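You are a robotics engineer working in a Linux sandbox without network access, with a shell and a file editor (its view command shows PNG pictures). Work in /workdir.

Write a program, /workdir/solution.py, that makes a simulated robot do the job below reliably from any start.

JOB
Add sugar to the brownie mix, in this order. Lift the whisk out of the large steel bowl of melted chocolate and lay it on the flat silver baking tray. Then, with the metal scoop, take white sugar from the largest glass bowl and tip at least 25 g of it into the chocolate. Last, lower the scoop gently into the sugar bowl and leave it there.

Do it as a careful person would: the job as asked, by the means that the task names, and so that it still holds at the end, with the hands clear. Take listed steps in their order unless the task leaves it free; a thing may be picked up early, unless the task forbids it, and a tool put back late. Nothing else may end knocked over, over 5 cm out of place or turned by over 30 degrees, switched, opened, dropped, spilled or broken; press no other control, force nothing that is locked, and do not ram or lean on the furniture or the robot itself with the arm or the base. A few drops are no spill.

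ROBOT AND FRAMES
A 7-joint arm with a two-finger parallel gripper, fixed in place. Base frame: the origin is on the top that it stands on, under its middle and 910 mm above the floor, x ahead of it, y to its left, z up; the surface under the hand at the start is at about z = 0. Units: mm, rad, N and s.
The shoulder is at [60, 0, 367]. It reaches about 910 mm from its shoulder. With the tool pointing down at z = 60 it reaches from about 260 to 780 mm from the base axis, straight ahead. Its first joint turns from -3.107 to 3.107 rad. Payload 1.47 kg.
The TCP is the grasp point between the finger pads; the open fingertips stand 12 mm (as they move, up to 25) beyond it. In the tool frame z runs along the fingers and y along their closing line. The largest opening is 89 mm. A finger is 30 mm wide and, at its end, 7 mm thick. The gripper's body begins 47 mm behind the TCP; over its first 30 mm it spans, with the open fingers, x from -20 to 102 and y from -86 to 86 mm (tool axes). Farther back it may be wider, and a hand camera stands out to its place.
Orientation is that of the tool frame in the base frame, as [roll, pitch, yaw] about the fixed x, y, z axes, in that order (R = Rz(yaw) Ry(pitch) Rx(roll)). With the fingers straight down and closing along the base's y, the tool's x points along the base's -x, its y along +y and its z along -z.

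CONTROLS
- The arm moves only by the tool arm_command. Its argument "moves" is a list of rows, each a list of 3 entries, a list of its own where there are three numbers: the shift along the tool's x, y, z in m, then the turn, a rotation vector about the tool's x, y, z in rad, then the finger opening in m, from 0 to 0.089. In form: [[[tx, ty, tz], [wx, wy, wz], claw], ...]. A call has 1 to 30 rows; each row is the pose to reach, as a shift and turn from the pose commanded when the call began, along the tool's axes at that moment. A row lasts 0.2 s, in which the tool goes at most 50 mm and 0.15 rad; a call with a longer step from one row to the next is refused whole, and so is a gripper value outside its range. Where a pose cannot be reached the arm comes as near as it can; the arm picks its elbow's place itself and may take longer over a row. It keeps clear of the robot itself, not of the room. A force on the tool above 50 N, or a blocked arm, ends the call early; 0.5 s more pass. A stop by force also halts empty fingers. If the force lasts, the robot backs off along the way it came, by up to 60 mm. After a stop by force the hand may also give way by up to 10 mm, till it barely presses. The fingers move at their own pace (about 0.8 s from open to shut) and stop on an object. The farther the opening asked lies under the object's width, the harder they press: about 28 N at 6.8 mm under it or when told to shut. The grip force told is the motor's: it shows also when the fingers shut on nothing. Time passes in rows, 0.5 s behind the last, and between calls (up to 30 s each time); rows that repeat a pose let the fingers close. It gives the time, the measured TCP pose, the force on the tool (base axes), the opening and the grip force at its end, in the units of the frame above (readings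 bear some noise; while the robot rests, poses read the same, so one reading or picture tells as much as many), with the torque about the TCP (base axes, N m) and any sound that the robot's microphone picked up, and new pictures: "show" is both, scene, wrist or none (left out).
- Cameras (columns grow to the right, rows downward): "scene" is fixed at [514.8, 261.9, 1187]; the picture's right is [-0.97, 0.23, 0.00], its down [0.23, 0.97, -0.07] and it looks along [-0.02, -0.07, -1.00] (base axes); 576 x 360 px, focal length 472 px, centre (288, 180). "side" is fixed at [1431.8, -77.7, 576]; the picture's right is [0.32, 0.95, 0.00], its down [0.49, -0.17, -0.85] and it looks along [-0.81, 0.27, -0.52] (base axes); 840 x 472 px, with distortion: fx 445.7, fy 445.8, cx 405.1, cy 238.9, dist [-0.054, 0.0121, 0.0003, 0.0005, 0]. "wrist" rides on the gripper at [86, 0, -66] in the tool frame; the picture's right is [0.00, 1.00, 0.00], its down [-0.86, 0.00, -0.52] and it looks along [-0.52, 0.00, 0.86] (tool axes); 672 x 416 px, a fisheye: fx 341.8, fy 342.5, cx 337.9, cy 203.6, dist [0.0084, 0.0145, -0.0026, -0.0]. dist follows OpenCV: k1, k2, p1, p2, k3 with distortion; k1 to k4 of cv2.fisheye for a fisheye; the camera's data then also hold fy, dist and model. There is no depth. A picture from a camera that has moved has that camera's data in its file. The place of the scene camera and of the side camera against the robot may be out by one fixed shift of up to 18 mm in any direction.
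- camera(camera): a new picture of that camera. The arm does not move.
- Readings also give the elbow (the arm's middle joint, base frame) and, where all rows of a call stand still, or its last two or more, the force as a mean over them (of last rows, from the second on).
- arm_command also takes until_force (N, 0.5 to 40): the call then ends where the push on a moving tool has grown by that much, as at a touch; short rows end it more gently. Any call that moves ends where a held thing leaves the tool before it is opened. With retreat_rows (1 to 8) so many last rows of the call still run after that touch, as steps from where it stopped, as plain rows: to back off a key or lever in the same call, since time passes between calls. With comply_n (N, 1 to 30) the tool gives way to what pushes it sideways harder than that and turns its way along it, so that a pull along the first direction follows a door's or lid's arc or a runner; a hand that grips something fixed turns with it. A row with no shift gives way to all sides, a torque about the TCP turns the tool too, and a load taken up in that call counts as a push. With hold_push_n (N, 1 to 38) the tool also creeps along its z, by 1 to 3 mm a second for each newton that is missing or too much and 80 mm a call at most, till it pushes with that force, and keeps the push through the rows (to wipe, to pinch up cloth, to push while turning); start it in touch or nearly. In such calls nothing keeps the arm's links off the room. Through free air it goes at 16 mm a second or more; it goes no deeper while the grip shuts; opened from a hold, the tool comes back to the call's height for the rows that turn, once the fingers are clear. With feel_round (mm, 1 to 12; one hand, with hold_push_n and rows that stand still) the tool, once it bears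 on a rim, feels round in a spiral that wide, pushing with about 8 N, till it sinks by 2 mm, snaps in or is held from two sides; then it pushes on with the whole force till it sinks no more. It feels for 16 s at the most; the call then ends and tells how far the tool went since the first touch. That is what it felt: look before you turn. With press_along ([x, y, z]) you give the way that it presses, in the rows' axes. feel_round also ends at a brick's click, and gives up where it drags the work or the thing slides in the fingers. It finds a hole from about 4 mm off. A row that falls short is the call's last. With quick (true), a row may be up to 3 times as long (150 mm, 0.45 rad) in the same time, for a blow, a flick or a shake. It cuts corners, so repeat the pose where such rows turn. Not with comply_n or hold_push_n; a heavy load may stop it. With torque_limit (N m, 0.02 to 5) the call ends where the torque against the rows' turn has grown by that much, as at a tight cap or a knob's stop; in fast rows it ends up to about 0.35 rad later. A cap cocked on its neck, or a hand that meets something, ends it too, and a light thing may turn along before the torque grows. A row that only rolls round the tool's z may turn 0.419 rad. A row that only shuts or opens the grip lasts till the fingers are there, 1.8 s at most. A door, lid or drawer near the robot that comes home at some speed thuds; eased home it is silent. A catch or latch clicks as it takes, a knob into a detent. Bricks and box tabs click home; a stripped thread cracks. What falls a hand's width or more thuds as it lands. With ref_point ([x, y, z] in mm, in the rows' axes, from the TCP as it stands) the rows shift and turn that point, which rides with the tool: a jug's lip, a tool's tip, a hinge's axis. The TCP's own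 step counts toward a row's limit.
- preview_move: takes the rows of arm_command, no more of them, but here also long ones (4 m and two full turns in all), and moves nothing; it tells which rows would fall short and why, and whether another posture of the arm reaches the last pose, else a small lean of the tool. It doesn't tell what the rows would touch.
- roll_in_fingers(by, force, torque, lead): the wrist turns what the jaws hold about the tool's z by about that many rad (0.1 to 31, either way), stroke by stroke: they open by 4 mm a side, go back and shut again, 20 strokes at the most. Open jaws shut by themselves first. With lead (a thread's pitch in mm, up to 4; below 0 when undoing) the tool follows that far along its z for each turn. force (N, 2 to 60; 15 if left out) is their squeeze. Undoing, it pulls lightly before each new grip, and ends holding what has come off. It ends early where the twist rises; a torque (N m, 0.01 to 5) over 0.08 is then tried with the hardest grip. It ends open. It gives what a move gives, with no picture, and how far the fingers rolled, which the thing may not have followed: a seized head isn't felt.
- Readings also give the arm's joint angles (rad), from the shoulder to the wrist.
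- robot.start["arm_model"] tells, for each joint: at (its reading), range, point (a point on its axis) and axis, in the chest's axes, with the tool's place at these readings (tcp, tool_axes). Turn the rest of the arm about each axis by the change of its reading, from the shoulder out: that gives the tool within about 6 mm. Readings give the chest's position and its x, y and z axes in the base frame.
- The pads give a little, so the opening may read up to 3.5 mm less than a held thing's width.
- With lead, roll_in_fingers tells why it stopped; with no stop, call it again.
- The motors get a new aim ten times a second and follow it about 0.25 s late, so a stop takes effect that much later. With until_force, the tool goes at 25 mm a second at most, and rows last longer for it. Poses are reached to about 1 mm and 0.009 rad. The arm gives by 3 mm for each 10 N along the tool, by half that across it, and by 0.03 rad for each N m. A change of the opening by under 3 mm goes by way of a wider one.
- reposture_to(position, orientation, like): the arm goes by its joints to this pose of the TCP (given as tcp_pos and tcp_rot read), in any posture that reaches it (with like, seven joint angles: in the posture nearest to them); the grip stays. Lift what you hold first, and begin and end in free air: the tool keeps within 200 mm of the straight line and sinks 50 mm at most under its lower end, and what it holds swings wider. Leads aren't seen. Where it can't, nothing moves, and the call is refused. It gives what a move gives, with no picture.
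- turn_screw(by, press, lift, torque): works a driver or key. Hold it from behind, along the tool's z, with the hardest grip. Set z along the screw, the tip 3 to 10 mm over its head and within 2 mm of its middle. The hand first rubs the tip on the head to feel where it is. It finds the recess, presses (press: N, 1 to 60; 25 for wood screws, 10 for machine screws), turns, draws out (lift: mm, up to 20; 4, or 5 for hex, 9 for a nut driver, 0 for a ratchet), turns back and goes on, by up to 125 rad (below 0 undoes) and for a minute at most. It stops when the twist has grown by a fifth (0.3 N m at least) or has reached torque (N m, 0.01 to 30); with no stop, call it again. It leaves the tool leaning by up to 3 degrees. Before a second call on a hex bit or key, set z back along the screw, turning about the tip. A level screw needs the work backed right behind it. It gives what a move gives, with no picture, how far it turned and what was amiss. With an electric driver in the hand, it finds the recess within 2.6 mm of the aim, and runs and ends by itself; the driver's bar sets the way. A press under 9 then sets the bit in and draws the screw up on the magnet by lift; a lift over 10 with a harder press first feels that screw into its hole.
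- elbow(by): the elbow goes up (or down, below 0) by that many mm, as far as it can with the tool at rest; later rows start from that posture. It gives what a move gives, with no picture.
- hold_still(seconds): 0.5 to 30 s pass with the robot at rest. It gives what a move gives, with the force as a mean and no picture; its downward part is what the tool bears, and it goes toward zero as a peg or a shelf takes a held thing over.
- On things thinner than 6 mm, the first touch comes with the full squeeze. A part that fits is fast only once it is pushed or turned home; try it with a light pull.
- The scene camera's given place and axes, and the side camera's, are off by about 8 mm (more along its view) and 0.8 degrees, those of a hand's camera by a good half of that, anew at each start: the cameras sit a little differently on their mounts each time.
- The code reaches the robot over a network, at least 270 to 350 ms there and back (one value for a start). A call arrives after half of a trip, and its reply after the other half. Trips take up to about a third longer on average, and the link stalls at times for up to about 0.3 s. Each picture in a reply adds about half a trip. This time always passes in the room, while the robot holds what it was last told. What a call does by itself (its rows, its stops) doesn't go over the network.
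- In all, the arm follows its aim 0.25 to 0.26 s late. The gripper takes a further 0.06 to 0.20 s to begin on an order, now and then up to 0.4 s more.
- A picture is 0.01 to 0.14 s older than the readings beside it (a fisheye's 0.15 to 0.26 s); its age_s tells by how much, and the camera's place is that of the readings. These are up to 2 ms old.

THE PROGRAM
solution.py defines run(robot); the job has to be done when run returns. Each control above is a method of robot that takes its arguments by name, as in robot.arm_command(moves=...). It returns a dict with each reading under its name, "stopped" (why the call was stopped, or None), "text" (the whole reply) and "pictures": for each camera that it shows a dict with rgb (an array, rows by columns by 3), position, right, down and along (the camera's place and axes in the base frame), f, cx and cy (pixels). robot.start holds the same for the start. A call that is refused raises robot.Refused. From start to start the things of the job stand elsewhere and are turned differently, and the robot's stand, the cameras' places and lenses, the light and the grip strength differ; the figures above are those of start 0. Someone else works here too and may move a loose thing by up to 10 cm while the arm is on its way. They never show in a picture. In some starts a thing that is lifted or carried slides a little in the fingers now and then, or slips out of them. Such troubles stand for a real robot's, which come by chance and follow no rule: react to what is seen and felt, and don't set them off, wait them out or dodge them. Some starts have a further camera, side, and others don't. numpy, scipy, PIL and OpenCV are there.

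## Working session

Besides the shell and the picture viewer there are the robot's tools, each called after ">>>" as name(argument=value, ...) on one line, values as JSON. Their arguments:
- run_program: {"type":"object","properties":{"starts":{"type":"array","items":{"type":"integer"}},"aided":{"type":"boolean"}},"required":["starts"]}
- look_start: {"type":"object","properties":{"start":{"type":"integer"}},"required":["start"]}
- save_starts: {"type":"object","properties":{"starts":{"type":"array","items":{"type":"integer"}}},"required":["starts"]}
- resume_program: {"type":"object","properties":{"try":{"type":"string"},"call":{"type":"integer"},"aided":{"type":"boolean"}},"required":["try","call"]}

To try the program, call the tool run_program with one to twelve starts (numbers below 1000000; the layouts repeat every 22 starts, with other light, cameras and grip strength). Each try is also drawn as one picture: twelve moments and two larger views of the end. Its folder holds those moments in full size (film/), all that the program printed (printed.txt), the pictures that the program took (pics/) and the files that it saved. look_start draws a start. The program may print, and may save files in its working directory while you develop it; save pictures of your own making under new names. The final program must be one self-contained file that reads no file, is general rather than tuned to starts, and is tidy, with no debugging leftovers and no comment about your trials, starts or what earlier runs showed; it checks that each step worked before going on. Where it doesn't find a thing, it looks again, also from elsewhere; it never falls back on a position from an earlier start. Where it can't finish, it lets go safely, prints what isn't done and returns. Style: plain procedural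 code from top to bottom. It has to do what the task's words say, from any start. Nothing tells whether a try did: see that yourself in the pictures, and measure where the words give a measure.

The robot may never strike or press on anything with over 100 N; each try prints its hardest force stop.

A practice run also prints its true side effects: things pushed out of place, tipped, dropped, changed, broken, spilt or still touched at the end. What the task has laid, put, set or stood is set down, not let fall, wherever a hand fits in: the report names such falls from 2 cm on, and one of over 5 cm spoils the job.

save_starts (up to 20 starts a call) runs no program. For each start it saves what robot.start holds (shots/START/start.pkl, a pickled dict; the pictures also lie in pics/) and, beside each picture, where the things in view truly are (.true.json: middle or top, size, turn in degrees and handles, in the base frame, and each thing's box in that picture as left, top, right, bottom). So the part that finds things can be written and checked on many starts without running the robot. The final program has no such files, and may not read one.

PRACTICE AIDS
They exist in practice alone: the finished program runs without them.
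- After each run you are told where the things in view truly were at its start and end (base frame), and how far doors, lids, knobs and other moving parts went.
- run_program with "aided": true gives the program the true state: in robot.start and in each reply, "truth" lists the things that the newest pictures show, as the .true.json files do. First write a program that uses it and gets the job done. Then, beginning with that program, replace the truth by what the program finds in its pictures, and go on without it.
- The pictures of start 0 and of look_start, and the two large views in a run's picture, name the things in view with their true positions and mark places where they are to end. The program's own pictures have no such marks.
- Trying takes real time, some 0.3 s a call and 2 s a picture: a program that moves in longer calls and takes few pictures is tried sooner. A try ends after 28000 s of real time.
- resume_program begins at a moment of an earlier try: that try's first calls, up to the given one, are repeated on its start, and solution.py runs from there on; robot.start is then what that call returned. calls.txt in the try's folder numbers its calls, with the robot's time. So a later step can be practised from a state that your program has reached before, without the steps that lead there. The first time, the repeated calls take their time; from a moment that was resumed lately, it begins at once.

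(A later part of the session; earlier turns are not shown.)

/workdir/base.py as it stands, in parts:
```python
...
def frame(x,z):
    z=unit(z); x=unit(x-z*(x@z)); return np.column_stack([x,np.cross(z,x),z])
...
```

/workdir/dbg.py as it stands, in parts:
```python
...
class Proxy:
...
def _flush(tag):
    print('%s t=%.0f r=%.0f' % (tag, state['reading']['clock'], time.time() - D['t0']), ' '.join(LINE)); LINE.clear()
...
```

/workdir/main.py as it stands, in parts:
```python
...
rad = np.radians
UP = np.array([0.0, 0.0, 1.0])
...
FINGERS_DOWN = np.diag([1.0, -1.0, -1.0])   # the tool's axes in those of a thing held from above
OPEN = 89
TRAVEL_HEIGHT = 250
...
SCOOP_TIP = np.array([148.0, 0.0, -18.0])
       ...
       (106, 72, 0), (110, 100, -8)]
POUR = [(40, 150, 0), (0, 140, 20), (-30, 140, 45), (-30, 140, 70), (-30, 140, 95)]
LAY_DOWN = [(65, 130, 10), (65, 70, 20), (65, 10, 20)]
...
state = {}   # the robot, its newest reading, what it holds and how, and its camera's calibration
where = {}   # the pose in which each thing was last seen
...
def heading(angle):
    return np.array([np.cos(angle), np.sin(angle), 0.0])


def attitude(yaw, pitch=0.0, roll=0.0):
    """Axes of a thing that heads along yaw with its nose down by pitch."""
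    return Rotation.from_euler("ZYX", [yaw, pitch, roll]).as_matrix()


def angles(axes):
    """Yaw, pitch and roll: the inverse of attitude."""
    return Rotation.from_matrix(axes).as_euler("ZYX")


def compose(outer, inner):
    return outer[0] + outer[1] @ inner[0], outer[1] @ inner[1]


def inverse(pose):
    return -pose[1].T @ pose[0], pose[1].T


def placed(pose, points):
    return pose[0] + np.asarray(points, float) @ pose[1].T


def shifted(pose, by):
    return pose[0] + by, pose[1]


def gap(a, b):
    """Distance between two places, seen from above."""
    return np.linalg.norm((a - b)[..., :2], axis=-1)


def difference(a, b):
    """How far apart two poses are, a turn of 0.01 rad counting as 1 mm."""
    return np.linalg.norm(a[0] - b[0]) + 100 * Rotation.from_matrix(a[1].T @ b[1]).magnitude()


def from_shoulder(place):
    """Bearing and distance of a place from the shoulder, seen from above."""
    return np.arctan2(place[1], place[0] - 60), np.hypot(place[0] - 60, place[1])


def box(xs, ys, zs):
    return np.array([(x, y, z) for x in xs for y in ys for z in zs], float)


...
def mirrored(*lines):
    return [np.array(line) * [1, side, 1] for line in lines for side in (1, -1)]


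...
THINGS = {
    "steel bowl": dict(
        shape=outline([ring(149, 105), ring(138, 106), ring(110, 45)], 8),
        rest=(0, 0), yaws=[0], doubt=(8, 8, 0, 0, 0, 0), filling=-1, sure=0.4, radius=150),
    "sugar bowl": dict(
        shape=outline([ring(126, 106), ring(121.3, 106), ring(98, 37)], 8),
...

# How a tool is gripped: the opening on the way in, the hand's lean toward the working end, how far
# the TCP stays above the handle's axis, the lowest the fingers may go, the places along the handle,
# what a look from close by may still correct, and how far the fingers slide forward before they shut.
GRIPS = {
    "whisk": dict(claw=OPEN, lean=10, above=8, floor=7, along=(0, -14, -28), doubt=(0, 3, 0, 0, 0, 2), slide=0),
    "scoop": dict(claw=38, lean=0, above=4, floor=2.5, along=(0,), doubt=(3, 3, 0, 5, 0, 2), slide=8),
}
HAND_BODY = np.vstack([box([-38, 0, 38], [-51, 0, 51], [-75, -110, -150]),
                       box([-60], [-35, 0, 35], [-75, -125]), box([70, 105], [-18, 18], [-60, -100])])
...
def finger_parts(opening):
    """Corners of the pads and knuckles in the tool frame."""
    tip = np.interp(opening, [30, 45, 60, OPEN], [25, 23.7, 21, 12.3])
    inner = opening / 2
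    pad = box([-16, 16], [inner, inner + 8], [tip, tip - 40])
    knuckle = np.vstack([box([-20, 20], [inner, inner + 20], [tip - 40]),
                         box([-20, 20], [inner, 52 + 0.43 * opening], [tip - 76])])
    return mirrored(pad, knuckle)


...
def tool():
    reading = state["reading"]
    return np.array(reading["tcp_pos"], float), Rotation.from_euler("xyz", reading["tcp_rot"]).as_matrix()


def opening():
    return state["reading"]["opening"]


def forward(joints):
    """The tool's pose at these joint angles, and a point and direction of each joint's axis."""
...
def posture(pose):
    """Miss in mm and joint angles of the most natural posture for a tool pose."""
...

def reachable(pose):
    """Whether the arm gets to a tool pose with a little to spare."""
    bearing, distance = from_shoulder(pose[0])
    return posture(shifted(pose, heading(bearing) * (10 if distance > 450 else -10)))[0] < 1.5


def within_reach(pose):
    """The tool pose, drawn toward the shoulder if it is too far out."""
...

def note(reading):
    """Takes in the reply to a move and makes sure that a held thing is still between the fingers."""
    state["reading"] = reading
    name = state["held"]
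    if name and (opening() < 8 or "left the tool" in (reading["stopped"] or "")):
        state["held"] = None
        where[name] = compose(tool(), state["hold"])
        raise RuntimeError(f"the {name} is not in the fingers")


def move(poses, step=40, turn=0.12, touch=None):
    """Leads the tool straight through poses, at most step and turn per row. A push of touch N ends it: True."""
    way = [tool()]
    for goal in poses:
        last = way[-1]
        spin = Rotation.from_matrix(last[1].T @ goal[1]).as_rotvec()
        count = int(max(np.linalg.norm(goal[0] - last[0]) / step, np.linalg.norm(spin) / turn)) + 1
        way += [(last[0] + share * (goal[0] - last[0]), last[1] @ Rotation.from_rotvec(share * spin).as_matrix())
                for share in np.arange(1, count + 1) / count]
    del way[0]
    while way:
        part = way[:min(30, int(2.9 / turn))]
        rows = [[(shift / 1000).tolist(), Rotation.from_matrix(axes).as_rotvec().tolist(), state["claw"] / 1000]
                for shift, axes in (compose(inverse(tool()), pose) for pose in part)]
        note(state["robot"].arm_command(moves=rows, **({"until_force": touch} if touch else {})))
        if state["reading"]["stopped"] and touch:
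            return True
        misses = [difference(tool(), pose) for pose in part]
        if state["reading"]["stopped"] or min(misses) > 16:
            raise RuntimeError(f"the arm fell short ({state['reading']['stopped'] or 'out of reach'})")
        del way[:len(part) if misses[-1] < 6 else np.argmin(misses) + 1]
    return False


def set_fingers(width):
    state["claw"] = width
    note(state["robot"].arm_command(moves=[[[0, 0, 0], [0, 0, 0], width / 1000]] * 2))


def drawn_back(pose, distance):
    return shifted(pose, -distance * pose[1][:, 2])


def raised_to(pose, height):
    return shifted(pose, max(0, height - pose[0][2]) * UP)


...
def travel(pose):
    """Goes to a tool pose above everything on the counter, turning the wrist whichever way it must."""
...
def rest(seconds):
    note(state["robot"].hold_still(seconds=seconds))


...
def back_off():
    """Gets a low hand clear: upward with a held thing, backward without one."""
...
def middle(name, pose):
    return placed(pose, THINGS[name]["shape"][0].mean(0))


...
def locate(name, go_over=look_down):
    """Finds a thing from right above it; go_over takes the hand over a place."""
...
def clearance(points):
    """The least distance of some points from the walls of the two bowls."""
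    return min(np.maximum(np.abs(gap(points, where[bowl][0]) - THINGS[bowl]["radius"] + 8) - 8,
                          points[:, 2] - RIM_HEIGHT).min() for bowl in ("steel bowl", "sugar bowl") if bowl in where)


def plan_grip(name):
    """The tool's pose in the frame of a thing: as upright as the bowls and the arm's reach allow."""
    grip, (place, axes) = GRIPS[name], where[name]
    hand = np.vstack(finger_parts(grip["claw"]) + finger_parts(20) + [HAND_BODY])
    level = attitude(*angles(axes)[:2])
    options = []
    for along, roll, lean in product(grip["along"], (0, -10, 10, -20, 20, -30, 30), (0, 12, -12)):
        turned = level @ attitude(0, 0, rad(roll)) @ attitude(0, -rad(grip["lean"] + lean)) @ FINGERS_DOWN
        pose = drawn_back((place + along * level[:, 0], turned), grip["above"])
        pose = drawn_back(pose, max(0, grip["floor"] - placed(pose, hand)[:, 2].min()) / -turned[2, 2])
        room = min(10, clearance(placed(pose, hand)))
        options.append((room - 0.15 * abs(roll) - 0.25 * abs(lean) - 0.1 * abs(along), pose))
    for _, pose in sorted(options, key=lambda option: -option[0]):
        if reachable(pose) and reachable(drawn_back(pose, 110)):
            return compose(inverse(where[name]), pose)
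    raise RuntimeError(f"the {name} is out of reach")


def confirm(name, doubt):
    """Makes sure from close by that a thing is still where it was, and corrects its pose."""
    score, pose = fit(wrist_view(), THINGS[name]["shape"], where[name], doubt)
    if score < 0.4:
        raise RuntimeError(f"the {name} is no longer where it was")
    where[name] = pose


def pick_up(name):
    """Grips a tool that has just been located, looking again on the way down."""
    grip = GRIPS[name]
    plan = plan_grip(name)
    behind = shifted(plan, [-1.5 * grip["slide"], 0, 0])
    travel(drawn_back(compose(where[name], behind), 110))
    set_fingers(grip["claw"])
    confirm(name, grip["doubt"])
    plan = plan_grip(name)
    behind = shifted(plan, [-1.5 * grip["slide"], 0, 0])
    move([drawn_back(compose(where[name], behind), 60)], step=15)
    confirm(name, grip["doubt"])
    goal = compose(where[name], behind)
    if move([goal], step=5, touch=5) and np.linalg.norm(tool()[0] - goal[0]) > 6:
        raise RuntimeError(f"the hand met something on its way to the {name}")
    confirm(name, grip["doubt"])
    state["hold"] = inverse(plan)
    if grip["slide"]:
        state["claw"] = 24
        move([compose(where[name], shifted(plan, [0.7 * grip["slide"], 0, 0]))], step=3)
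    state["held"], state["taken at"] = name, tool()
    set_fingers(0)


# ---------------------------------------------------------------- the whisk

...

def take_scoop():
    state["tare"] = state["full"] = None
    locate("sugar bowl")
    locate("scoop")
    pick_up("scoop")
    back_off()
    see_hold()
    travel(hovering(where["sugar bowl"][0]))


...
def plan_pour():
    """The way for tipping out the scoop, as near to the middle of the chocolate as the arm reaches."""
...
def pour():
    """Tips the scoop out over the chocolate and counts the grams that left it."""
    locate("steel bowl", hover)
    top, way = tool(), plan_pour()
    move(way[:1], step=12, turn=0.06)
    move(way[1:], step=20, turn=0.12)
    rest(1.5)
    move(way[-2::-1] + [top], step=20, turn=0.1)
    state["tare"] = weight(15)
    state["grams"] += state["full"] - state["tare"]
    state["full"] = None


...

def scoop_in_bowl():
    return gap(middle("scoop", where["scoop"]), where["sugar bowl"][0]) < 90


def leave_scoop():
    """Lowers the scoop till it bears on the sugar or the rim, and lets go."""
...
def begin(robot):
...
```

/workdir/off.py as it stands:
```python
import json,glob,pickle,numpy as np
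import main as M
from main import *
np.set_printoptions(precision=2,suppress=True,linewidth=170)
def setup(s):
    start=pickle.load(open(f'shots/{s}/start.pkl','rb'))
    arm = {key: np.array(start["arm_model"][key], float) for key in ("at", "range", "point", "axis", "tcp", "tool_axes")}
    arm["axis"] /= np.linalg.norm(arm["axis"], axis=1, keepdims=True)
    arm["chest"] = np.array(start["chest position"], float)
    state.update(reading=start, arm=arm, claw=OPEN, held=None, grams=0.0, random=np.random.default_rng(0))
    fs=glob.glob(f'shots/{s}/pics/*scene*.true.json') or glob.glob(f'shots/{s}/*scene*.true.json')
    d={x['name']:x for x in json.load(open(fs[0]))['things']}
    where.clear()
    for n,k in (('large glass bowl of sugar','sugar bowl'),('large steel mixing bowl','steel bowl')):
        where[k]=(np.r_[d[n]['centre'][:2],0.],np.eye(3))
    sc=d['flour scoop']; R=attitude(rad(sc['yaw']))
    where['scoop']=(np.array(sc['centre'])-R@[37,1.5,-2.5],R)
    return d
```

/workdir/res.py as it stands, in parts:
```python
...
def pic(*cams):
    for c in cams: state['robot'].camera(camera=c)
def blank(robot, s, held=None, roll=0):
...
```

View /tmp/cmp.png

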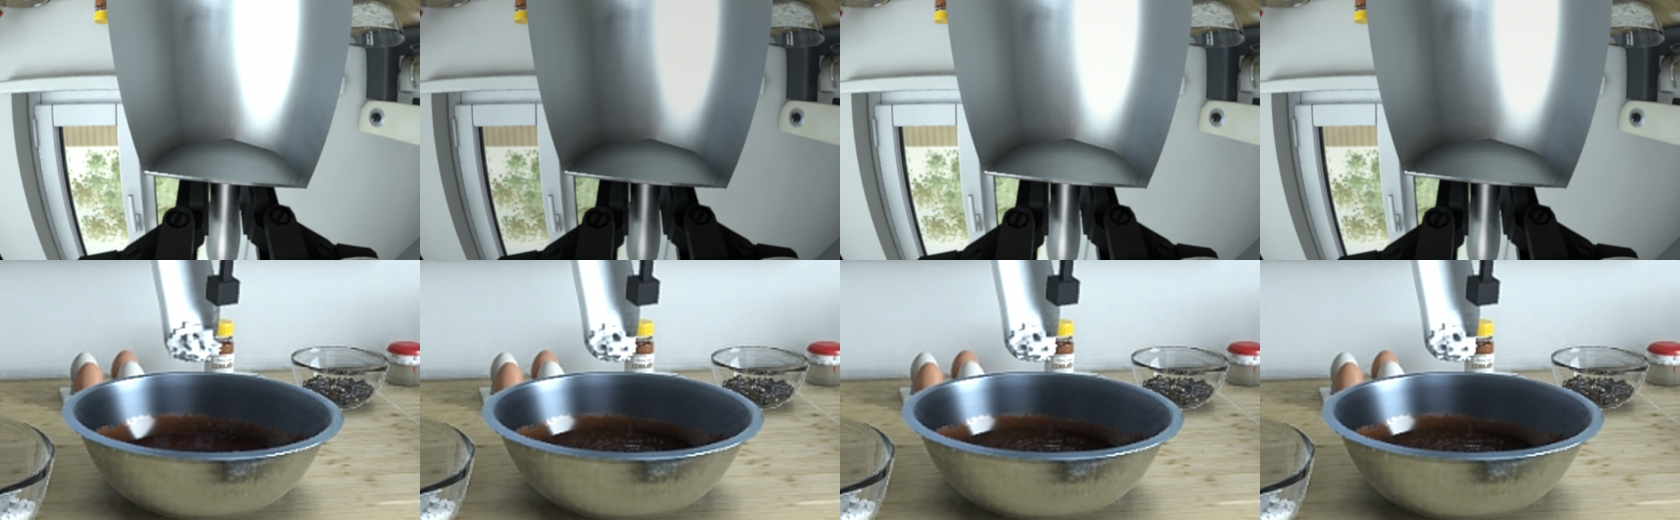

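```bash
cd /workdir; cp main.py main_v2.py; python3 - <<'E'
s=open('main.py').read()
def rep(a,b):
    global s
    assert s.count(a)==1,(s.count(a),a); s=s.replace(a,b)
rep('''POUR = [(40, 150, 0), (0, 140, 20), (-30, 140, 45), (-30, 140, 70), (-30, 140, 95)]''',
'''POUR = [(20, 150, 0), (-10, 140, 18), (-20, 130, 36), (-25, 125, 54), (-25, 125, 72), (-25, 130, 90),
        (-25, 140, 108)]''')
rep('''# How a tool is gripped: the opening on the way in, the hand's lean toward the working end, how far
# the TCP stays above the handle's axis, the lowest the fingers may go, the places along the handle,
# what a look from close by may still correct, and how far the fingers slide forward before they shut.
GRIPS = {
    "whisk": dict(claw=OPEN, lean=10, above=8, floor=7, along=(0, -14, -28), doubt=(0, 3, 0, 0, 0, 2), slide=0),
    "scoop": dict(claw=38, lean=0, above=4, floor=2.5, along=(0,), doubt=(3, 3, 0, 5, 0, 2), slide=8),
}
''','''# How a tool is gripped: the opening on the way in, the hand's lean toward the working end, how far the
# TCP stays above its seat, the lowest the fingers may go, how far they slide forward before they shut,
# what a look from close by may still correct, and the seats to choose from (x, y, z, degrees of roll).
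GRIPS = {
    "whisk": dict(claw=OPEN, lean=10, above=8, floor=7, slide=0, doubt=(0, 3, 0, 0, 0, 2),
                  seats=[(0, 0, 0, 0), (-14, 0, 0, 0), (-28, 0, 0, 0)]),
    "scoop": dict(claw=38, lean=0, above=4, floor=2.5, slide=8, doubt=(3, 3, 0, 5, 0, 2),
                  seats=[(0, 0, 0, 0)]),
}
WALL_GRIP = dict(claw=22, lean=0, above=11, floor=2.5, slide=0, doubt=(3, 3, 0, 5, 0, 2),
                 seats=[(60, 37, 11, -15), (60, -37, 11, 15)])
''')
rep('''    """Corners of the pads and knuckles in the tool frame."""''','''    """Points on the pads and knuckles in the tool frame."""''')
rep('''    pad = box([-16, 16], [inner, inner + 8], [tip, tip - 40])
    knuckle = np.vstack([box([-20, 20], [inner, inner + 20], [tip - 40]),
                         box([-20, 20], [inner, 52 + 0.43 * opening], [tip - 76])])
    return mirrored(pad, knuckle)
''','''    pad = box([-16, 16], [inner, inner + 8], np.linspace(tip, tip - 40, 5))
    flank = np.linspace((inner + 20, tip - 40), (52 + 0.43 * opening, tip - 76), 5)
    knuckle = np.vstack([box([-20, 20], np.linspace(inner, outer, 7), [z]) for outer, z in flank])
    return mirrored(pad, knuckle)


def hand_points(opening):
    """Points on the hand in the tool frame, before and after the fingers shut on a handle."""
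    return np.vstack(finger_parts(opening) + finger_parts(20) + [HAND_BODY])
''')
rep('''        note(state["robot"].arm_command(moves=rows, **({"until_force": touch} if touch else {})))
''','''        note(state["robot"].arm_command(moves=rows, **options))
''')
rep('''    del way[0]
    while way:''','''    del way[0]
    options = {"until_force": touch} if touch else {"quick": True} if turn > 0.15 else {}
    while way:''')
a=s.index('def plan_grip(name):'); b=s.index('def confirm(')
s=s[:a]+'''def plan_grip(name, grip):
    """The tool's pose in the frame of a thing: as upright as the bowls and the arm's reach allow."""
    hand = hand_points(grip["claw"])
    level = attitude(*angles(where[name][1])[:2])
    options = []
    for (*seat, slant), roll, lean in product(grip["seats"], (0, -10, 10, -20, 20, -30, 30), (0, 12, -12)):
        axes = level @ attitude(0, 0, rad(slant + roll)) @ attitude(0, -rad(grip["lean"] + lean)) @ FINGERS_DOWN
        pose = drawn_back((placed(where[name], seat), axes), grip["above"])
        pose = drawn_back(pose, max(0, grip["floor"] - placed(pose, hand)[:, 2].min()) / -axes[2, 2])
        room = min(10, clearance(placed(pose, hand)))
        options.append((room - 0.15 * abs(roll) - 0.25 * abs(lean) + 0.1 * seat[0], pose))
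    for _, pose in sorted(options, key=lambda option: -option[0]):
        if reachable(pose) and reachable(drawn_back(pose, 110)):
            return compose(inverse(where[name]), pose)
    raise RuntimeError(f"the {name} is out of reach")


'''+s[b:]
a=s.index('def pick_up(name):'); b=s.index('# ---------------------------------------------------------------- the whisk')
s=s[:a]+'''def approach(name, grip):
    """Brings the fingers around a tool that has just been located, looking again on the way. Tells the plan."""
    behind = [-1.5 * grip["slide"], 0, 0]
    travel(drawn_back(compose(where[name], shifted(plan_grip(name, grip), behind)), 110))
    set_fingers(grip["claw"])
    confirm(name, grip["doubt"])
    plan = plan_grip(name, grip)
    move([drawn_back(compose(where[name], shifted(plan, behind)), 60)], step=15)
    confirm(name, grip["doubt"])
    goal = compose(where[name], shifted(plan, behind))
    if move([goal], step=5, touch=5) and np.linalg.norm(tool()[0] - goal[0]) > 6:
        raise RuntimeError(f"the hand met something on its way to the {name}")
    confirm(name, grip["doubt"])
    return plan


def pick_up(name):
    grip = GRIPS[name]
    plan = approach(name, grip)
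    if grip["slide"]:
        state["claw"] = 24
        move([compose(where[name], shifted(plan, [0.7 * grip["slide"], 0, 0]))], step=3)
    state["held"], state["hold"], state["taken at"] = name, inverse(plan), tool()
    set_fingers(0)


def scoop_has_room(shift, room):
    """Whether the lying scoop, shifted so, would leave an upright hand on its handle that far from the bowls."""
    place, axes = where["scoop"]
    hand = place + shift + GRIPS["scoop"]["above"] * UP, attitude(angles(axes)[0]) @ FINGERS_DOWN
    return clearance(placed(hand, hand_points(GRIPS["scoop"]["claw"]))) > room


def shift_scoop():
    """Pinches the side wall of a scoop that lies close to a bowl, and shifts it till the hand has room."""
    for distance, angle in product(range(20, 121, 10), range(0, 360, 20)):
        shift = distance * heading(rad(angle))
        place, axes = goal = shifted(where["scoop"], shift)
        if (scoop_has_room(shift, 20) and clearance(placed(goal, THINGS["scoop"]["shape"][0])) > 20
                and reachable((place + 110 * UP, axes @ FINGERS_DOWN))):
            break
    else:
        raise RuntimeError("there is no free place for the scoop")
    approach("scoop", WALL_GRIP)
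    try:
        set_fingers(0)
        move([shifted(tool(), by) for by in (4 * UP, shift + 4 * UP, shift)], step=5)
    finally:
        set_fingers(WALL_GRIP["claw"])
    where["scoop"] = goal
    back_off()


'''+s[b:]
rep('''    locate("scoop")
    pick_up("scoop")
''','''    locate("scoop")
    if not scoop_in_bowl() and not scoop_has_room(0, 0):
        shift_scoop()
        locate("scoop")
    pick_up("scoop")
''')
fn='''def scoop_in_bowl():
    return gap(middle("scoop", where["scoop"]), where["sugar bowl"][0]) < 90


'''
rep(fn,'')
rep('def take_scoop():',fn+'def take_scoop():')
rep('''    move(way[:1], step=12, turn=0.06)
    move(way[1:], step=20, turn=0.12)
    rest(1.5)
''','''    move(way[:2], step=12, turn=0.06)
    move(way[2:], step=80, turn=0.35)
    rest(4)
''')
rep('''"""Tips the scoop out over the chocolate and counts the grams that left it."""''','''"""Tips the scoop out over the chocolate in one brisk turn, and counts the grams that left it."""''')
open('main.py','w').write(s)
E
cat > t16.py <<'E'
from off import *
import main_v2 as O
for s in range(22):
    setup(s); O.state.update(state); O.where.update(where)
    place,axes=where['scoop']
    hand = place + 4*UP, attitude(angles(axes)[0]) @ FINGERS_DOWN
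    room=clearance(placed(hand, hand_points(38)))
    p=plan_grip('scoop',GRIPS['scoop']); q=O.plan_grip('scoop')
    b=where['steel bowl'][0]
    R=attitude(rad(133),rad(20)); where['whisk']=O.where['whisk']=(b+np.array([51,-54,90.])-R@[115,0,0],R)
    R=attitude(rad(140),rad(20)); where['whisk']=O.where['whisk']=(b+np.array([51,-54,90.])-R@[115,0,0],R)
    w=plan_grip('whisk',GRIPS['whisk']); v=O.plan_grip('whisk')
    state['hold']=inverse(p); way=plan_pour()
    J=[posture(x)[1] for x in way]
    tip=placed(compose(way[-1],state['hold']),SCOOP_TIP)-b
    print(s,'room %.0f'%room,np.degrees(angles(p[1]@FINGERS_DOWN)).round(),'d %.1f %.1f'%(difference(p,q),difference(w,v)),'tip',tip.round(),'yaw %.0f'%np.degrees(angles(compose(way[0],state['hold'])[1])[0]-from_shoulder(b)[0]),'z',forward(J[-1])[1][4:,2].round(),'dq',np.abs(np.diff(J,axis=0)).max(0))
E
python3 t16.py
```

```text
0 room 57 [  0.   0. -10.] d 0.0 0.0 tip [-10.  23. 140.] yaw -90 z [233. 233. 228.] dq [0.15 0.32 0.   0.34 0.44 0.28 0.31]
1 room 144 [0. 0. 0.] d 0.0 0.0 tip [ -3.  25. 140.] yaw -115 z [256. 256. 228.] dq [0.16 0.19 0.   0.27 0.45 0.32 0.39]
2 room 74 [0. 0. 0.] d 0.0 0.0 tip [-13.  21. 140.] yaw -90 z [230. 230. 228.] dq [0.15 0.34 0.   0.37 0.37 0.28 0.27]
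3 room 53 [0. 0. 0.] d 0.0 0.0 tip [-12.  22. 140.] yaw -90 z [235. 235. 228.] dq [0.15 0.31 0.   0.32 0.44 0.28 0.31]
4 room 79 [0. 0. 0.] d 0.0 0.0 tip [-12.  22. 140.] yaw -90 z [240. 240. 228.] dq [0.15 0.27 0.   0.25 0.46 0.29 0.34]
5 room 77 [0. 0. 0.] d 0.0 0.0 tip [ -0.  25. 140.] yaw -115 z [254. 254. 228.] dq [0.15 0.22 0.   0.36 0.43 0.31 0.39]
6 room 111 [0. 0. 0.] d 0.0 0.0 tip [ -3.  25. 140.] yaw -115 z [258. 258. 228.] dq [0.15 0.2  0.   0.32 0.54 0.34 0.46]
7 room 132 [0. 0. 0.] d 0.0 0.0 tip [-12.  22. 140.] yaw -90 z [249. 249. 231.] dq [0.15 0.23 0.   0.19 0.61 0.31 0.44]
8 room 128 [0. 0. 0.] d 0.0 0.0 tip [  0.  25. 140.] yaw -115 z [259. 259. 228.] dq [0.15 0.19 0.   0.32 0.54 0.34 0.46]
9 room 72 [0. 0. 0.] d 0.0 0.0 tip [-11.  23. 140.] yaw -90 z [237. 237. 228.] dq [0.15 0.28 0.   0.28 0.45 0.29 0.32]
10 room 54 [0. 0. 0.] d 0.0 0.0 tip [-11.  22. 140.] yaw -90 z [241. 241. 228.] dq [0.15 0.27 0.   0.25 0.46 0.29 0.34]
11 room 133 [0. 0. 0.] d 0.0 0.0 tip [  1.  25. 140.] yaw -115 z [259. 259. 228.] dq [0.15 0.19 0.   0.32 0.54 0.34 0.46]
12 room 136 [0. 0. 0.] d 0.0 0.0 tip [-12.  22. 140.] yaw -90 z [249. 249. 231.] dq [0.15 0.23 0.   0.19 0.6  0.3  0.44]
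13 room 147 [0. 0. 0.] d 0.0 0.0 tip [-12.  22. 140.] yaw -90 z [239. 239. 228.] dq [0.16 0.29 0.   0.27 0.39 0.29 0.3 ]
14 room 56 [0. 0. 0.] d 0.0 0.0 tip [ -3.  25. 140.] yaw -115 z [256. 256. 228.] dq [0.16 0.19 0.   0.26 0.45 0.32 0.4 ]
15 room 77 [  0.   0. -10.] d 0.0 0.0 tip [-11.  22. 140.] yaw -90 z [240. 240. 228.] dq [0.15 0.27 0.   0.24 0.47 0.3  0.34]
16 room 93 [0. 0. 0.] d 0.0 0.0 tip [-11.  23. 140.] yaw -90 z [241. 241. 228.] dq [0.15 0.27 0.   0.25 0.46 0.29 0.34]
17 room 125 [-0.  0.  0.] d 0.0 0.0 tip [-12.  22. 140.] yaw -90 z [248. 248. 231.] dq [0.15 0.23 0.   0.2  0.59 0.3  0.43]
18 room 114 [0. 0. 0.] d 0.0 0.0 tip [-12.  22. 140.] yaw -90 z [248. 248. 231.] dq [0.15 0.23 0.   0.2  0.59 0.3  0.43]
19 room 128 [0. 0. 0.] d 0.0 0.0 tip [-12.  22. 140.] yaw -90 z [234. 234. 228.] dq [0.15 0.31 0.   0.33 0.44 0.28 0.31]
20 room 12 [0. 0. 0.] d 0.0 0.0 tip [-11.  22. 140.] yaw -90 z [241. 241. 228.] dq [0.15 0.26 0.   0.24 0.47 0.3  0.34]
21 room 152 [0. 0. 0.] d 0.0 0.0 tip [ -3.  25. 140.] yaw -115 z [254. 254. 228.] dq [0.15 0.22 0.   0.36 0.43 0.31 0.39]
```

```bash
cd /workdir; nproc; cat > t17.py <<'E'
from off import *
import sys
from multiprocessing import Pool
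def one(a):
    s,k=a; setup(s); rng=np.random.default_rng(s*100+k)
    place,axes=where['scoop']; c=place+axes@[37,0,0]
    R=attitude(rad(rng.uniform(-12,12)))@axes; c=c+rng.uniform(55,100)*heading(rng.uniform(0,6.283))
    where['scoop']=(c-R@[37,0,0],R)
    pts=placed(where['scoop'],THINGS['scoop']['shape'][0])
    if gap(pts,where['sugar bowl'][0]).min()<110 or gap(pts,where['steel bowl'][0]).min()<125: return 'overlap'
    tag=''
    def room(p,g): return clearance(placed(compose(where['scoop'],p),hand_points(g['claw'])))
    def desc(p): return str(np.degrees(angles(p[1]@FINGERS_DOWN)).round()[1:])
    def above(p): within_reach(raised_to(drawn_back(compose(where['scoop'],shifted(p,[-12,0,0])),110),TRAVEL_HEIGHT))
    at='%d at %s yaw %.0f '%(s,where['scoop'][0].round(),np.degrees(angles(R)[0]))
    try:
        if not scoop_has_room(0,0):
            for distance, angle in product(range(20, 121, 10), range(0, 360, 20)):
                shift = distance * heading(rad(angle))
                place, axes = goal = shifted(where["scoop"], shift)
                if (scoop_has_room(shift, 20) and clearance(placed(goal, THINGS["scoop"]["shape"][0])) > 20
                        and reachable((place + 110 * UP, axes @ FINGERS_DOWN))): break
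            else: return at+'NO PLACE'
            p=plan_grip('scoop',WALL_GRIP); above(p)
            tag='shift %d %d wall room %.0f %s y%.0f reach %s '%(distance,angle,room(p,WALL_GRIP),desc(p),p[0][1],reachable(shifted(compose(where['scoop'],p),shift)))
            where['scoop']=goal
        p=plan_grip('scoop',GRIPS['scoop']); above(p)
        r=room(p,GRIPS['scoop'])
        if tag or r<8 or np.abs(np.degrees(angles(p[1]@FINGERS_DOWN))).max()>13: return at+tag+'grip room %.0f %s'%(r,desc(p))
        return 'ok'
    except RuntimeError as e: return at+tag+'FAIL '+str(e)
if __name__=='__main__':
    r=Pool(4).map(one,[(s,k) for s in range(22) for k in range(10)])
    print(r.count('ok'),r.count('overlap'))
    for x in r:
        if x not in('ok','overlap'): print(x)
E
OMP_NUM_THREADS=1 python3 t17.py
```

```text
2
199 6
0 at [370.  -1.  24.] yaw 175 shift 50 260 wall room 17 [  0. -15.] y40 reach True grip room 26 [0. 0.]
3 at [374.  53.  24.] yaw 163 shift 50 240 wall room 30 [  0. -15.] y40 reach True grip room 22 [0. 0.]
3 at [394.  46.  24.] yaw 157 shift 40 240 wall room 22 [  0. -15.] y40 reach True grip room 22 [0. 0.]
3 at [361.  60.  24.] yaw 160 shift 50 260 wall room 13 [ 0. -5.] y38 reach True grip room 20 [0. 0.]
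4 at [375.  78.  24.] yaw -8 shift 40 280 wall room 72 [ 0. 15.] y-40 reach True grip room 23 [0. 0.]
9 at [320.  60.  24.] yaw -6 shift 40 240 wall room 63 [ 0. 15.] y-40 reach True grip room 21 [0. 0.]
9 at [378.  67.  24.] yaw 0 shift 30 280 wall room 78 [ 0. 15.] y-40 reach True grip room 23 [0. 0.]
10 at [359.  89.  24.] yaw -176 shift 30 260 wall room 51 [  0. -15.] y40 reach True grip room 21 [0. 0.]
14 at [319.  57.  24.] yaw -46 shift 30 260 wall room 38 [  0. -15.] y40 reach True grip room 22 [0. 0.]
14 at [318.  54.  24.] yaw -55 shift 30 260 wall room 53 [  0. -15.] y40 reach True grip room 25 [0. 0.]
14 at [338.  74.  24.] yaw -63 shift 40 280 wall room 52 [  0. -15.] y40 reach True grip room 31 [0. 0.]
14 at [233.  50.  24.] yaw -55 grip room 6 [ 12. -10.]
15 at [423.  95.  24.] yaw -169 shift 40 0 wall room 56 [  0. -15.] y40 reach True grip room 32 [  0. -10.]
20 at [336.  -2.  24.] yaw -8 shift 30 220 wall room 67 [ 0. 15.] y-40 reach True grip room 21 [0. 0.]
20 at [415.  57.  24.] yaw 0 shift 70 300 wall room 37 [ 0. 15.] y-40 reach True grip room 22 [0. 0.]
```

```bash
cd /workdir; sed -i "s/R=attitude(rad(sc\['yaw'\]))/R=attitude(rad((sc['yaw']+90)%180-90))/" off.py; python3 t16.py | cut -c1-50; OMP_NUM_THREADS=1 python3 t17.py
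```

```text
0 room 18 [0. 0. 0.] d 0.0 0.0 tip [-10.  23. 140.
1 room 144 [0. 0. 0.] d 0.0 0.0 tip [ -3.  25. 140
2 room 74 [0. 0. 0.] d 0.0 0.0 tip [-13.  21. 140.
3 room 13 [0. 0. 0.] d 0.0 0.0 tip [-12.  22. 140.
4 room 79 [0. 0. 0.] d 0.0 0.0 tip [-12.  22. 140.
5 room 77 [0. 0. 0.] d 0.0 0.0 tip [ -0.  25. 140.
6 room 111 [0. 0. 0.] d 0.0 0.0 tip [ -3.  25. 140
7 room 94 [0. 0. 0.] d 0.0 0.0 tip [-12.  22. 140.
8 room 132 [0. 0. 0.] d 0.0 0.0 tip [  0.  25. 140
9 room 72 [0. 0. 0.] d 0.0 0.0 tip [-11.  23. 140.
10 room 18 [0. 0. 0.] d 0.0 0.0 tip [-11.  22. 140
11 room 133 [0. 0. 0.] d 0.0 0.0 tip [  1.  25. 14
12 room 104 [0. 0. 0.] d 0.0 0.0 tip [-12.  22. 14
13 room 147 [0. 0. 0.] d 0.0 0.0 tip [-12.  22. 14
14 room 56 [0. 0. 0.] d 0.0 0.0 tip [ -3.  25. 140
15 room 73 [0. 0. 0.] d 0.0 0.0 tip [-11.  22. 140
16 room 107 [0. 0. 0.] d 0.0 0.0 tip [-11.  23. 14
17 room 125 [-0.  0.  0.] d 0.0 0.0 tip [-12.  22.
18 room 114 [0. 0. 0.] d 0.0 0.0 tip [-12.  22. 14
19 room 128 [0. 0. 0.] d 0.0 0.0 tip [-12.  22. 14
20 room 12 [0. 0. 0.] d 0.0 0.0 tip [-11.  22. 140
21 room 158 [0. 0. 0.] d 0.0 0.0 tip [ -3.  25. 14
195 6
0 at [404.  28.  24.] yaw -6 shift 40 280 wall room 12 [  0. -15.] y40 reach True grip room 21 [0. 0.]
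0 at [296.   2.  24.] yaw -5 shift 70 260 wall room 35 [ 0. 15.] y-40 reach True grip room 26 [0. 0.]
3 at [302.  71.  24.] yaw -17 shift 50 260 wall room 37 [ 0. 15.] y-40 reach True grip room 22 [0. 0.]
3 at [325.  73.  24.] yaw -23 shift 60 260 wall room 40 [ 0. 15.] y-40 reach True grip room 21 [0. 0.]
3 at [290.  82.  24.] yaw -20 shift 70 280 wall room 30 [ 0. 15.] y-40 reach True grip room 26 [0. 0.]
4 at [375.  78.  24.] yaw -8 shift 40 280 wall room 72 [ 0. 15.] y-40 reach True grip room 23 [0. 0.]
9 at [320.  60.  24.] yaw -6 shift 40 240 wall room 63 [ 0. 15.] y-40 reach True grip room 21 [0. 0.]
9 at [378.  67.  24.] yaw 0 shift 30 280 wall room 78 [ 0. 15.] y-40 reach True grip room 23 [0. 0.]
10 at [285.  81.  24.] yaw 4 shift 30 280 wall room 55 [ 0. 15.] y-40 reach True grip room 21 [0. 0.]
10 at [388. 116.  24.] yaw 6 shift 40 280 wall room 71 [ 0. 15.] y-40 reach True grip room 21 [0. 0.]
10 at [300.  74.  24.] yaw -4 shift 30 240 wall room 71 [ 0. 15.] y-40 reach True grip room 25 [0. 0.]
10 at [406. 121.  24.] yaw -9 shift 30 280 wall room 79 [ 0. 15.] y-40 reach True grip room 23 [0. 0.]
14 at [319.  57.  24.] yaw -46 shift 30 260 wall room 38 [  0. -15.] y40 reach True grip room 22 [0. 0.]
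14 at [318.  54.  24.] yaw -55 shift 30 260 wall room 53 [  0. -15.] y40 reach True grip room 25 [0. 0.]
14 at [338.  74.  24.] yaw -63 shift 40 280 wall room 52 [  0. -15.] y40 reach True grip room 31 [0. 0.]
14 at [233.  50.  24.] yaw -55 grip room 6 [ 12. -10.]
15 at [350.  77.  24.] yaw 11 shift 30 260 wall room 59 [ 0. 15.] y-40 reach True grip room 24 [0. 0.]
20 at [336.  -2.  24.] yaw -8 shift 30 220 wall room 67 [ 0. 15.] y-40 reach True grip room 21 [0. 0.]
20 at [415.  57.  24.] yaw 0 shift 70 300 wall room 37 [ 0. 15.] y-40 reach True grip room 22 [0. 0.]
```

```bash
cd /workdir; python3 - <<'E'
s=open('main.py').read()
a='''        room = min(10, clearance(placed(pose, hand)))
        options.append((room - 0.15 * abs(roll) - 0.25 * abs(lean) + 0.1 * seat[0], pose))
'''
b='''        room = clearance(placed(pose, hand))
        options.append((min(room, 10) + 0.01 * room - 0.15 * abs(roll) - 0.25 * abs(lean) + 0.1 * seat[0], pose))
'''
assert a in s; open('main.py','w').write(s.replace(a,b))
E
cat > x13.py <<'E'
_sf=set_fingers
def set_fingers(w):
    _sf(w); print('fingers',w,'op',opening(),'F',state['reading']['wrist_force'],'z %.0f'%tool()[0][2])
    if w<30: pic('wrist')
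_mv=move
def move(poses,**k):
    r=_mv(poses,**k)
    if len(poses)==3: print('dragged F',state['reading']['wrist_force'],opening()); pic('wrist')
    return r
def run(robot):
    import os
    s = int(os.getcwd().split('start')[-1])
    if robot.start.get('clock', 0) > 1:
        blank(robot, s); state["finger pictures"] = []
        take_scoop()
    else:
        begin(Proxy(robot)); locate('sugar bowl'); locate('scoop')
        place, axes = where['scoop']; true = where['sugar bowl']; side = 1 if s % 2 else -1
        where['sugar bowl'] = (np.r_[(place + side * 150 * axes[:, 1])[:2], 0], np.eye(3))
        shift_scoop(); goal = where['scoop']; where['sugar bowl'] = true
        locate('scoop'); print('shift', goal[0] - place, 'miss', where['scoop'][0] - goal[0], np.degrees(angles(where['scoop'][1]) - angles(goal[1])))
    _flush('end')
E
cat main.py dbg.py res.py x13.py > solution.py
```

```text
(no output)
```

>>> resume_program(try="047_start3", call=52, aided=true)

```text
start 3: the program ran to its end; ended at 168 s after 43 calls; force stops 0; side effects: scoop is still touched; picture: runs/049_start3/film.png
truly, at the start (base frame, mm): steel balloon whisk middle [702.0, 279.0, 90.0], turned 140.0 degrees; baking sheet top [855.0, 30.0, 4.0], turned 0.0 degrees; flour scoop middle [396.0, 7.0, 21.0], turned 159.0 degrees; large glass bowl of sugar middle [355.0, 230.0, 53.0], turned 0.0 degrees; large steel mixing bowl middle [651.0, 333.0, 53.0], turned 0.0 degrees; sugar bowl top [355.0, 230.0, 5.0], turned 0.0 degrees
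truly, at the end (base frame, mm): steel balloon whisk middle [852.0, 28.0, 29.0], turned 26.0 degrees; baking sheet top [855.0, 30.0, 4.0], turned 0.0 degrees; flour scoop middle [341.0, 253.0, 162.0], turned 128.0 degrees; large glass bowl of sugar middle [355.0, 230.0, 53.0], turned 0.0 degrees; large steel mixing bowl middle [651.0, 333.0, 53.0], turned 0.0 degrees; sugar bowl top [355.0, 230.0, 5.0], turned 0.0 degrees; glass bowl of flour middle [185.0, 620.0, 43.0], turned 0.0 degrees; small glass bowl of cocoa middle [380.0, 635.0, 28.0], turned 0.0 degrees; top left bench unit drawer middle [85.0, 117.0, -131.0], slid to 0.0 (shut 0.0, open 475.0); kitchen scale middle [-100.0, 280.0, 9.0], turned 0.0 degrees
truly, parts that move: right bench cupboard door turns from 0 (shut) to 108 (open) degrees: 0 at the start, 0 to 0 on the way, 0 at the end; top left bench unit drawer slides from 0 (shut) to 475 (open) mm: 0 at the start, 0 to 0 on the way, 0 at the end; second left bench unit drawer slides from 0 (shut) to 475 (open) mm: 0 at the start, 0 to 0 on the way, 0 at the end
fingers 22 op 22.6 F [0.8, -0.1, -0.7] z 155
fingers 0 op 2.0 F [0.2, 0.7, -0.6] z 50
dragged F [-0.2, -0.1, -0.8] 2.0
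fingers 22 op 21.9 F [1.1, -0.8, 0.2] z 51
fingers 89 op 88.6 F [0.1, 0.0, 0.4] z 186
fingers 38 op 38.7 F [-0.8, 0.1, -0.4] z 140
fingers 0 op 18.0 F [-0.5, -0.8, -0.8] z 31
pick_up t=157 r=342 sugar:0.77[-0.  2.] scoop:0.76[-1.  1. -0.] scoop:0.23 scoop:0.79[-1.  3.  0.] scoop:0.24 op18.0 hold[-0.  0.  8.][ 0.  0. -1.]
end t=167 r=359
```

>>> run_program(starts=[2,4,7,13], aided=true)

```text
start 2: the program crashed; ended at 23 s after 11 calls; force stops 0; side effects: whisk doesn't lie flat; picture: runs/050_start2/film.png
truly, at the start (base frame, mm): steel balloon whisk middle [643.0, 279.0, 90.0], turned 140.0 degrees; baking sheet top [797.0, 30.0, 4.0], turned 0.0 degrees; flour scoop middle [432.0, -20.0, 21.0], turned 5.0 degrees; large glass bowl of sugar middle [297.0, 230.0, 53.0], turned 0.0 degrees; large steel mixing bowl middle [592.0, 333.0, 53.0], turned 0.0 degrees; sugar bowl top [297.0, 230.0, 5.0], turned 0.0 degrees
truly, at the end (base frame, mm): steel balloon whisk middle [643.0, 279.0, 90.0], turned 140.0 degrees; baking sheet top [797.0, 30.0, 4.0], turned 0.0 degrees; flour scoop middle [473.0, 42.0, 21.0], turned 15.0 degrees; large glass bowl of sugar middle [297.0, 230.0, 53.0], turned 0.0 degrees; large steel mixing bowl middle [592.0, 333.0, 53.0], turned 0.0 degrees; sugar bowl top [297.0, 230.0, 5.0], turned 0.0 degrees; baking tray middle [797.0, 30.0, 9.0], turned 0.0 degrees
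fingers 22 op 22.5 F [1.4, 0.0, 0.2] z 145
Traceback (most recent call last):
  File "solution.py", line 1059, in run
    shift_scoop(); goal = where['scoop']; where['sugar bowl'] = true
    ~~~~~~~~~~~^^
  File "solution.py", line 697, in shift_scoop
    approach("scoop", WALL_GRIP)
    ~~~~~~~~^^^^^^^^^^^^^^^^^^^^
  File "solution.py", line 662, in approach
    confirm(name, grip["doubt"])
    ~~~~~~~^^^^^^^^^^^^^^^^^^^^^
  File "solution.py", line 650, in confirm
    raise RuntimeError(f"the {name} is no longer where it was")
RuntimeError: the scoop is no longer where it was

start 4: the program ran to its end; ended at 47 s after 25 calls; force stops 0; side effects: whisk doesn't lie flat; picture: runs/050_start4/film.png
truly, at the start (base frame, mm): steel balloon whisk middle [696.0, 251.0, 90.0], turned 140.0 degrees; baking sheet top [850.0, 2.0, 4.0], turned 0.0 degrees; flour scoop middle [428.0, -21.0, 21.0], turned 0.0 degrees; large glass bowl of sugar middle [288.0, 235.0, 53.0], turned 84.0 degrees; large steel mixing bowl middle [645.0, 305.0, 53.0], turned 0.0 degrees; sugar bowl top [288.0, 235.0, 5.0], turned 84.0 degrees
truly, at the end (base frame, mm): steel balloon whisk middle [696.0, 251.0, 90.0], turned 140.0 degrees; baking sheet top [850.0, 2.0, 4.0], turned 0.0 degrees; flour scoop middle [417.0, -92.0, 21.0], turned 0.0 degrees; large glass bowl of sugar middle [288.0, 235.0, 53.0], turned 84.0 degrees; large steel mixing bowl middle [645.0, 305.0, 53.0], turned 0.0 degrees; sugar bowl top [288.0, 235.0, 5.0], turned 84.0 degrees
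fingers 22 op 21.9 F [0.0, -0.8, 0.0] z 146
fingers 0 op 3.5 F [-1.3, -0.2, 5.3] z 40
dragged F [-0.9, 0.5, 5.7] 3.2
fingers 22 op 22.2 F [0.0, -0.1, 0.2] z 42
fingers 89 op 88.8 F [-0.3, 0.1, 0.5] z 174
shift [-12. -69.   0.] miss [ 1. -1.  0.] [359.  -0.  -0.]
end t=47 r=83 sugar:0.79[ 1. -1.] scoop:0.77[ 1. -1. -0.] scoop:0.73[ 1.  0. -0.]

start 7: the program ran to its end; ended at 44 s after 25 calls; force stops 0; side effects: whisk doesn't lie flat; picture: runs/050_start7/film.png
truly, at the start (base frame, mm): steel balloon whisk middle [721.0, 279.0, 90.0], turned 140.0 degrees; baking sheet top [874.0, 30.0, 4.0], turned 0.0 degrees; flour scoop middle [500.0, -50.0, 21.0], turned 179.0 degrees; large glass bowl of sugar middle [353.0, 220.0, 53.0], turned 176.0 degrees; large steel mixing bowl middle [670.0, 333.0, 53.0], turned 0.0 degrees; sugar bowl top [353.0, 220.0, 5.0], turned 176.0 degrees
truly, at the end (base frame, mm): steel balloon whisk middle [721.0, 279.0, 90.0], turned 140.0 degrees; baking sheet top [874.0, 30.0, 4.0], turned 0.0 degrees; flour scoop middle [487.0, -116.0, 20.0], turned 180.0 degrees; large glass bowl of sugar middle [353.0, 220.0, 53.0], turned 176.0 degrees; large steel mixing bowl middle [670.0, 333.0, 53.0], turned 0.0 degrees; sugar bowl top [353.0, 220.0, 5.0], turned 176.0 degrees
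fingers 22 op 22.1 F [0.3, 0.6, 1.0] z 158
fingers 0 op 1.9 F [-0.7, -0.2, -0.6] z 51
dragged F [0.4, -0.7, -1.3] 1.9
fingers 22 op 22.1 F [-0.4, -0.4, -0.1] z 51
fingers 89 op 88.8 F [-0.2, -0.3, -0.7] z 188
shift [-12. -69.   0.] miss [-0.  3.  0.] [1. 0. 1.]
end t=44 r=78 sugar:0.76[ 0. -0.] scoop:0.77[-1. -1. -0.] scoop:0.75[-0. -0.  1.]

start 13: the program crashed; ended at 39 s after 20 calls; force stops 0; side effects: whisk doesn't lie flat; picture: runs/050_start13/film.png
truly, at the start (base frame, mm): steel balloon whisk middle [643.0, 229.0, 90.0], turned 140.0 degrees; baking sheet top [797.0, -20.0, 4.0], turned 0.0 degrees; flour scoop middle [419.0, -87.0, 21.0], turned 74.0 degrees; large glass bowl of sugar middle [274.0, 215.0, 53.0], turned -76.0 degrees; large steel mixing bowl middle [592.0, 283.0, 53.0], turned 0.0 degrees; sugar bowl top [274.0, 215.0, 5.0], turned -76.0 degrees
truly, at the end (base frame, mm): steel balloon whisk middle [643.0, 229.0, 90.0], turned 140.0 degrees; baking sheet top [797.0, -20.0, 4.0], turned 0.0 degrees; flour scoop middle [354.0, -63.0, 21.0], turned 75.0 degrees; large glass bowl of sugar middle [274.0, 215.0, 53.0], turned -76.0 degrees; large steel mixing bowl middle [592.0, 283.0, 53.0], turned 0.0 degrees; sugar bowl top [274.0, 215.0, 5.0], turned -76.0 degrees; top left bench unit drawer middle [35.0, 67.0, -131.0], slid to 0.0 (shut 0.0, open 475.0)
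truly, parts that move: top left bench unit drawer slides from 0 (shut) to 475 (open) mm: 0 at the start, 0 to 0 on the way, 0 at the end; second left bench unit drawer slides from 0 (shut) to 475 (open) mm: 0 at the start, 0 to 0 on the way, 0 at the end
fingers 22 op 22.0 F [0.3, 0.3, 0.2] z 158
fingers 0 op 2.4 F [0.8, -0.5, 0.3] z 50
dragged F [0.3, 0.2, -0.4] 2.4
fingers 22 op 22.2 F [0.3, 0.1, 0.3] z 50
Traceback (most recent call last):
  File "solution.py", line 1059, in run
    shift_scoop(); goal = where['scoop']; where['sugar bowl'] = true
    ~~~~~~~~~~~^^
  File "solution.py", line 704, in shift_scoop
    back_off()
    ~~~~~~~~^^
  File "solution.py", line 539, in back_off
    move([within_reach(drawn_back(tool(), 90))])
          ~~~~~~~~~~~~^^^^^^^^^^^^^^^^^^^^^^^^
  File "solution.py", line 431, in within_reach
    raise RuntimeError("a place is out of reach")
RuntimeError: a place is out of reach
```

```bash
cd /workdir; python3 - <<'E'
s=open('main.py').read()
a=s.index('def reachable(pose):'); b=s.index('def note(')
s=s[:a]+'''def toward_limit(place):
    """The level direction from a place toward the nearer limit of the arm's reach."""
    bearing, distance = from_shoulder(place)
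    return heading(bearing) * (1 if distance > 450 else -1)


def reachable(pose):
    """Whether the arm gets to a tool pose with a little to spare."""
    return posture(shifted(pose, 10 * toward_limit(pose[0])))[0] < 1.5


def within_reach(pose):
    """The tool pose, shifted if it is too far from the shoulder or too near it."""
    for distance in range(0, 200, 10):
        easier = shifted(pose, -distance * toward_limit(pose[0]))
        if reachable(easier):
            return easier
    raise RuntimeError("a place is out of reach")


'''+s[b:]
open('main.py','w').write(s)
E
cp main.py solution.py; python3 -m pyflakes solution.py 2>&1 | head; awk 'length>120' solution.py
```

```text
python3.13: No module named pyflakes
    arm = {key: np.array(start["arm_model"][key], float) for key in ("at", "range", "point", "axis", "tcp", "tool_axes")}
```

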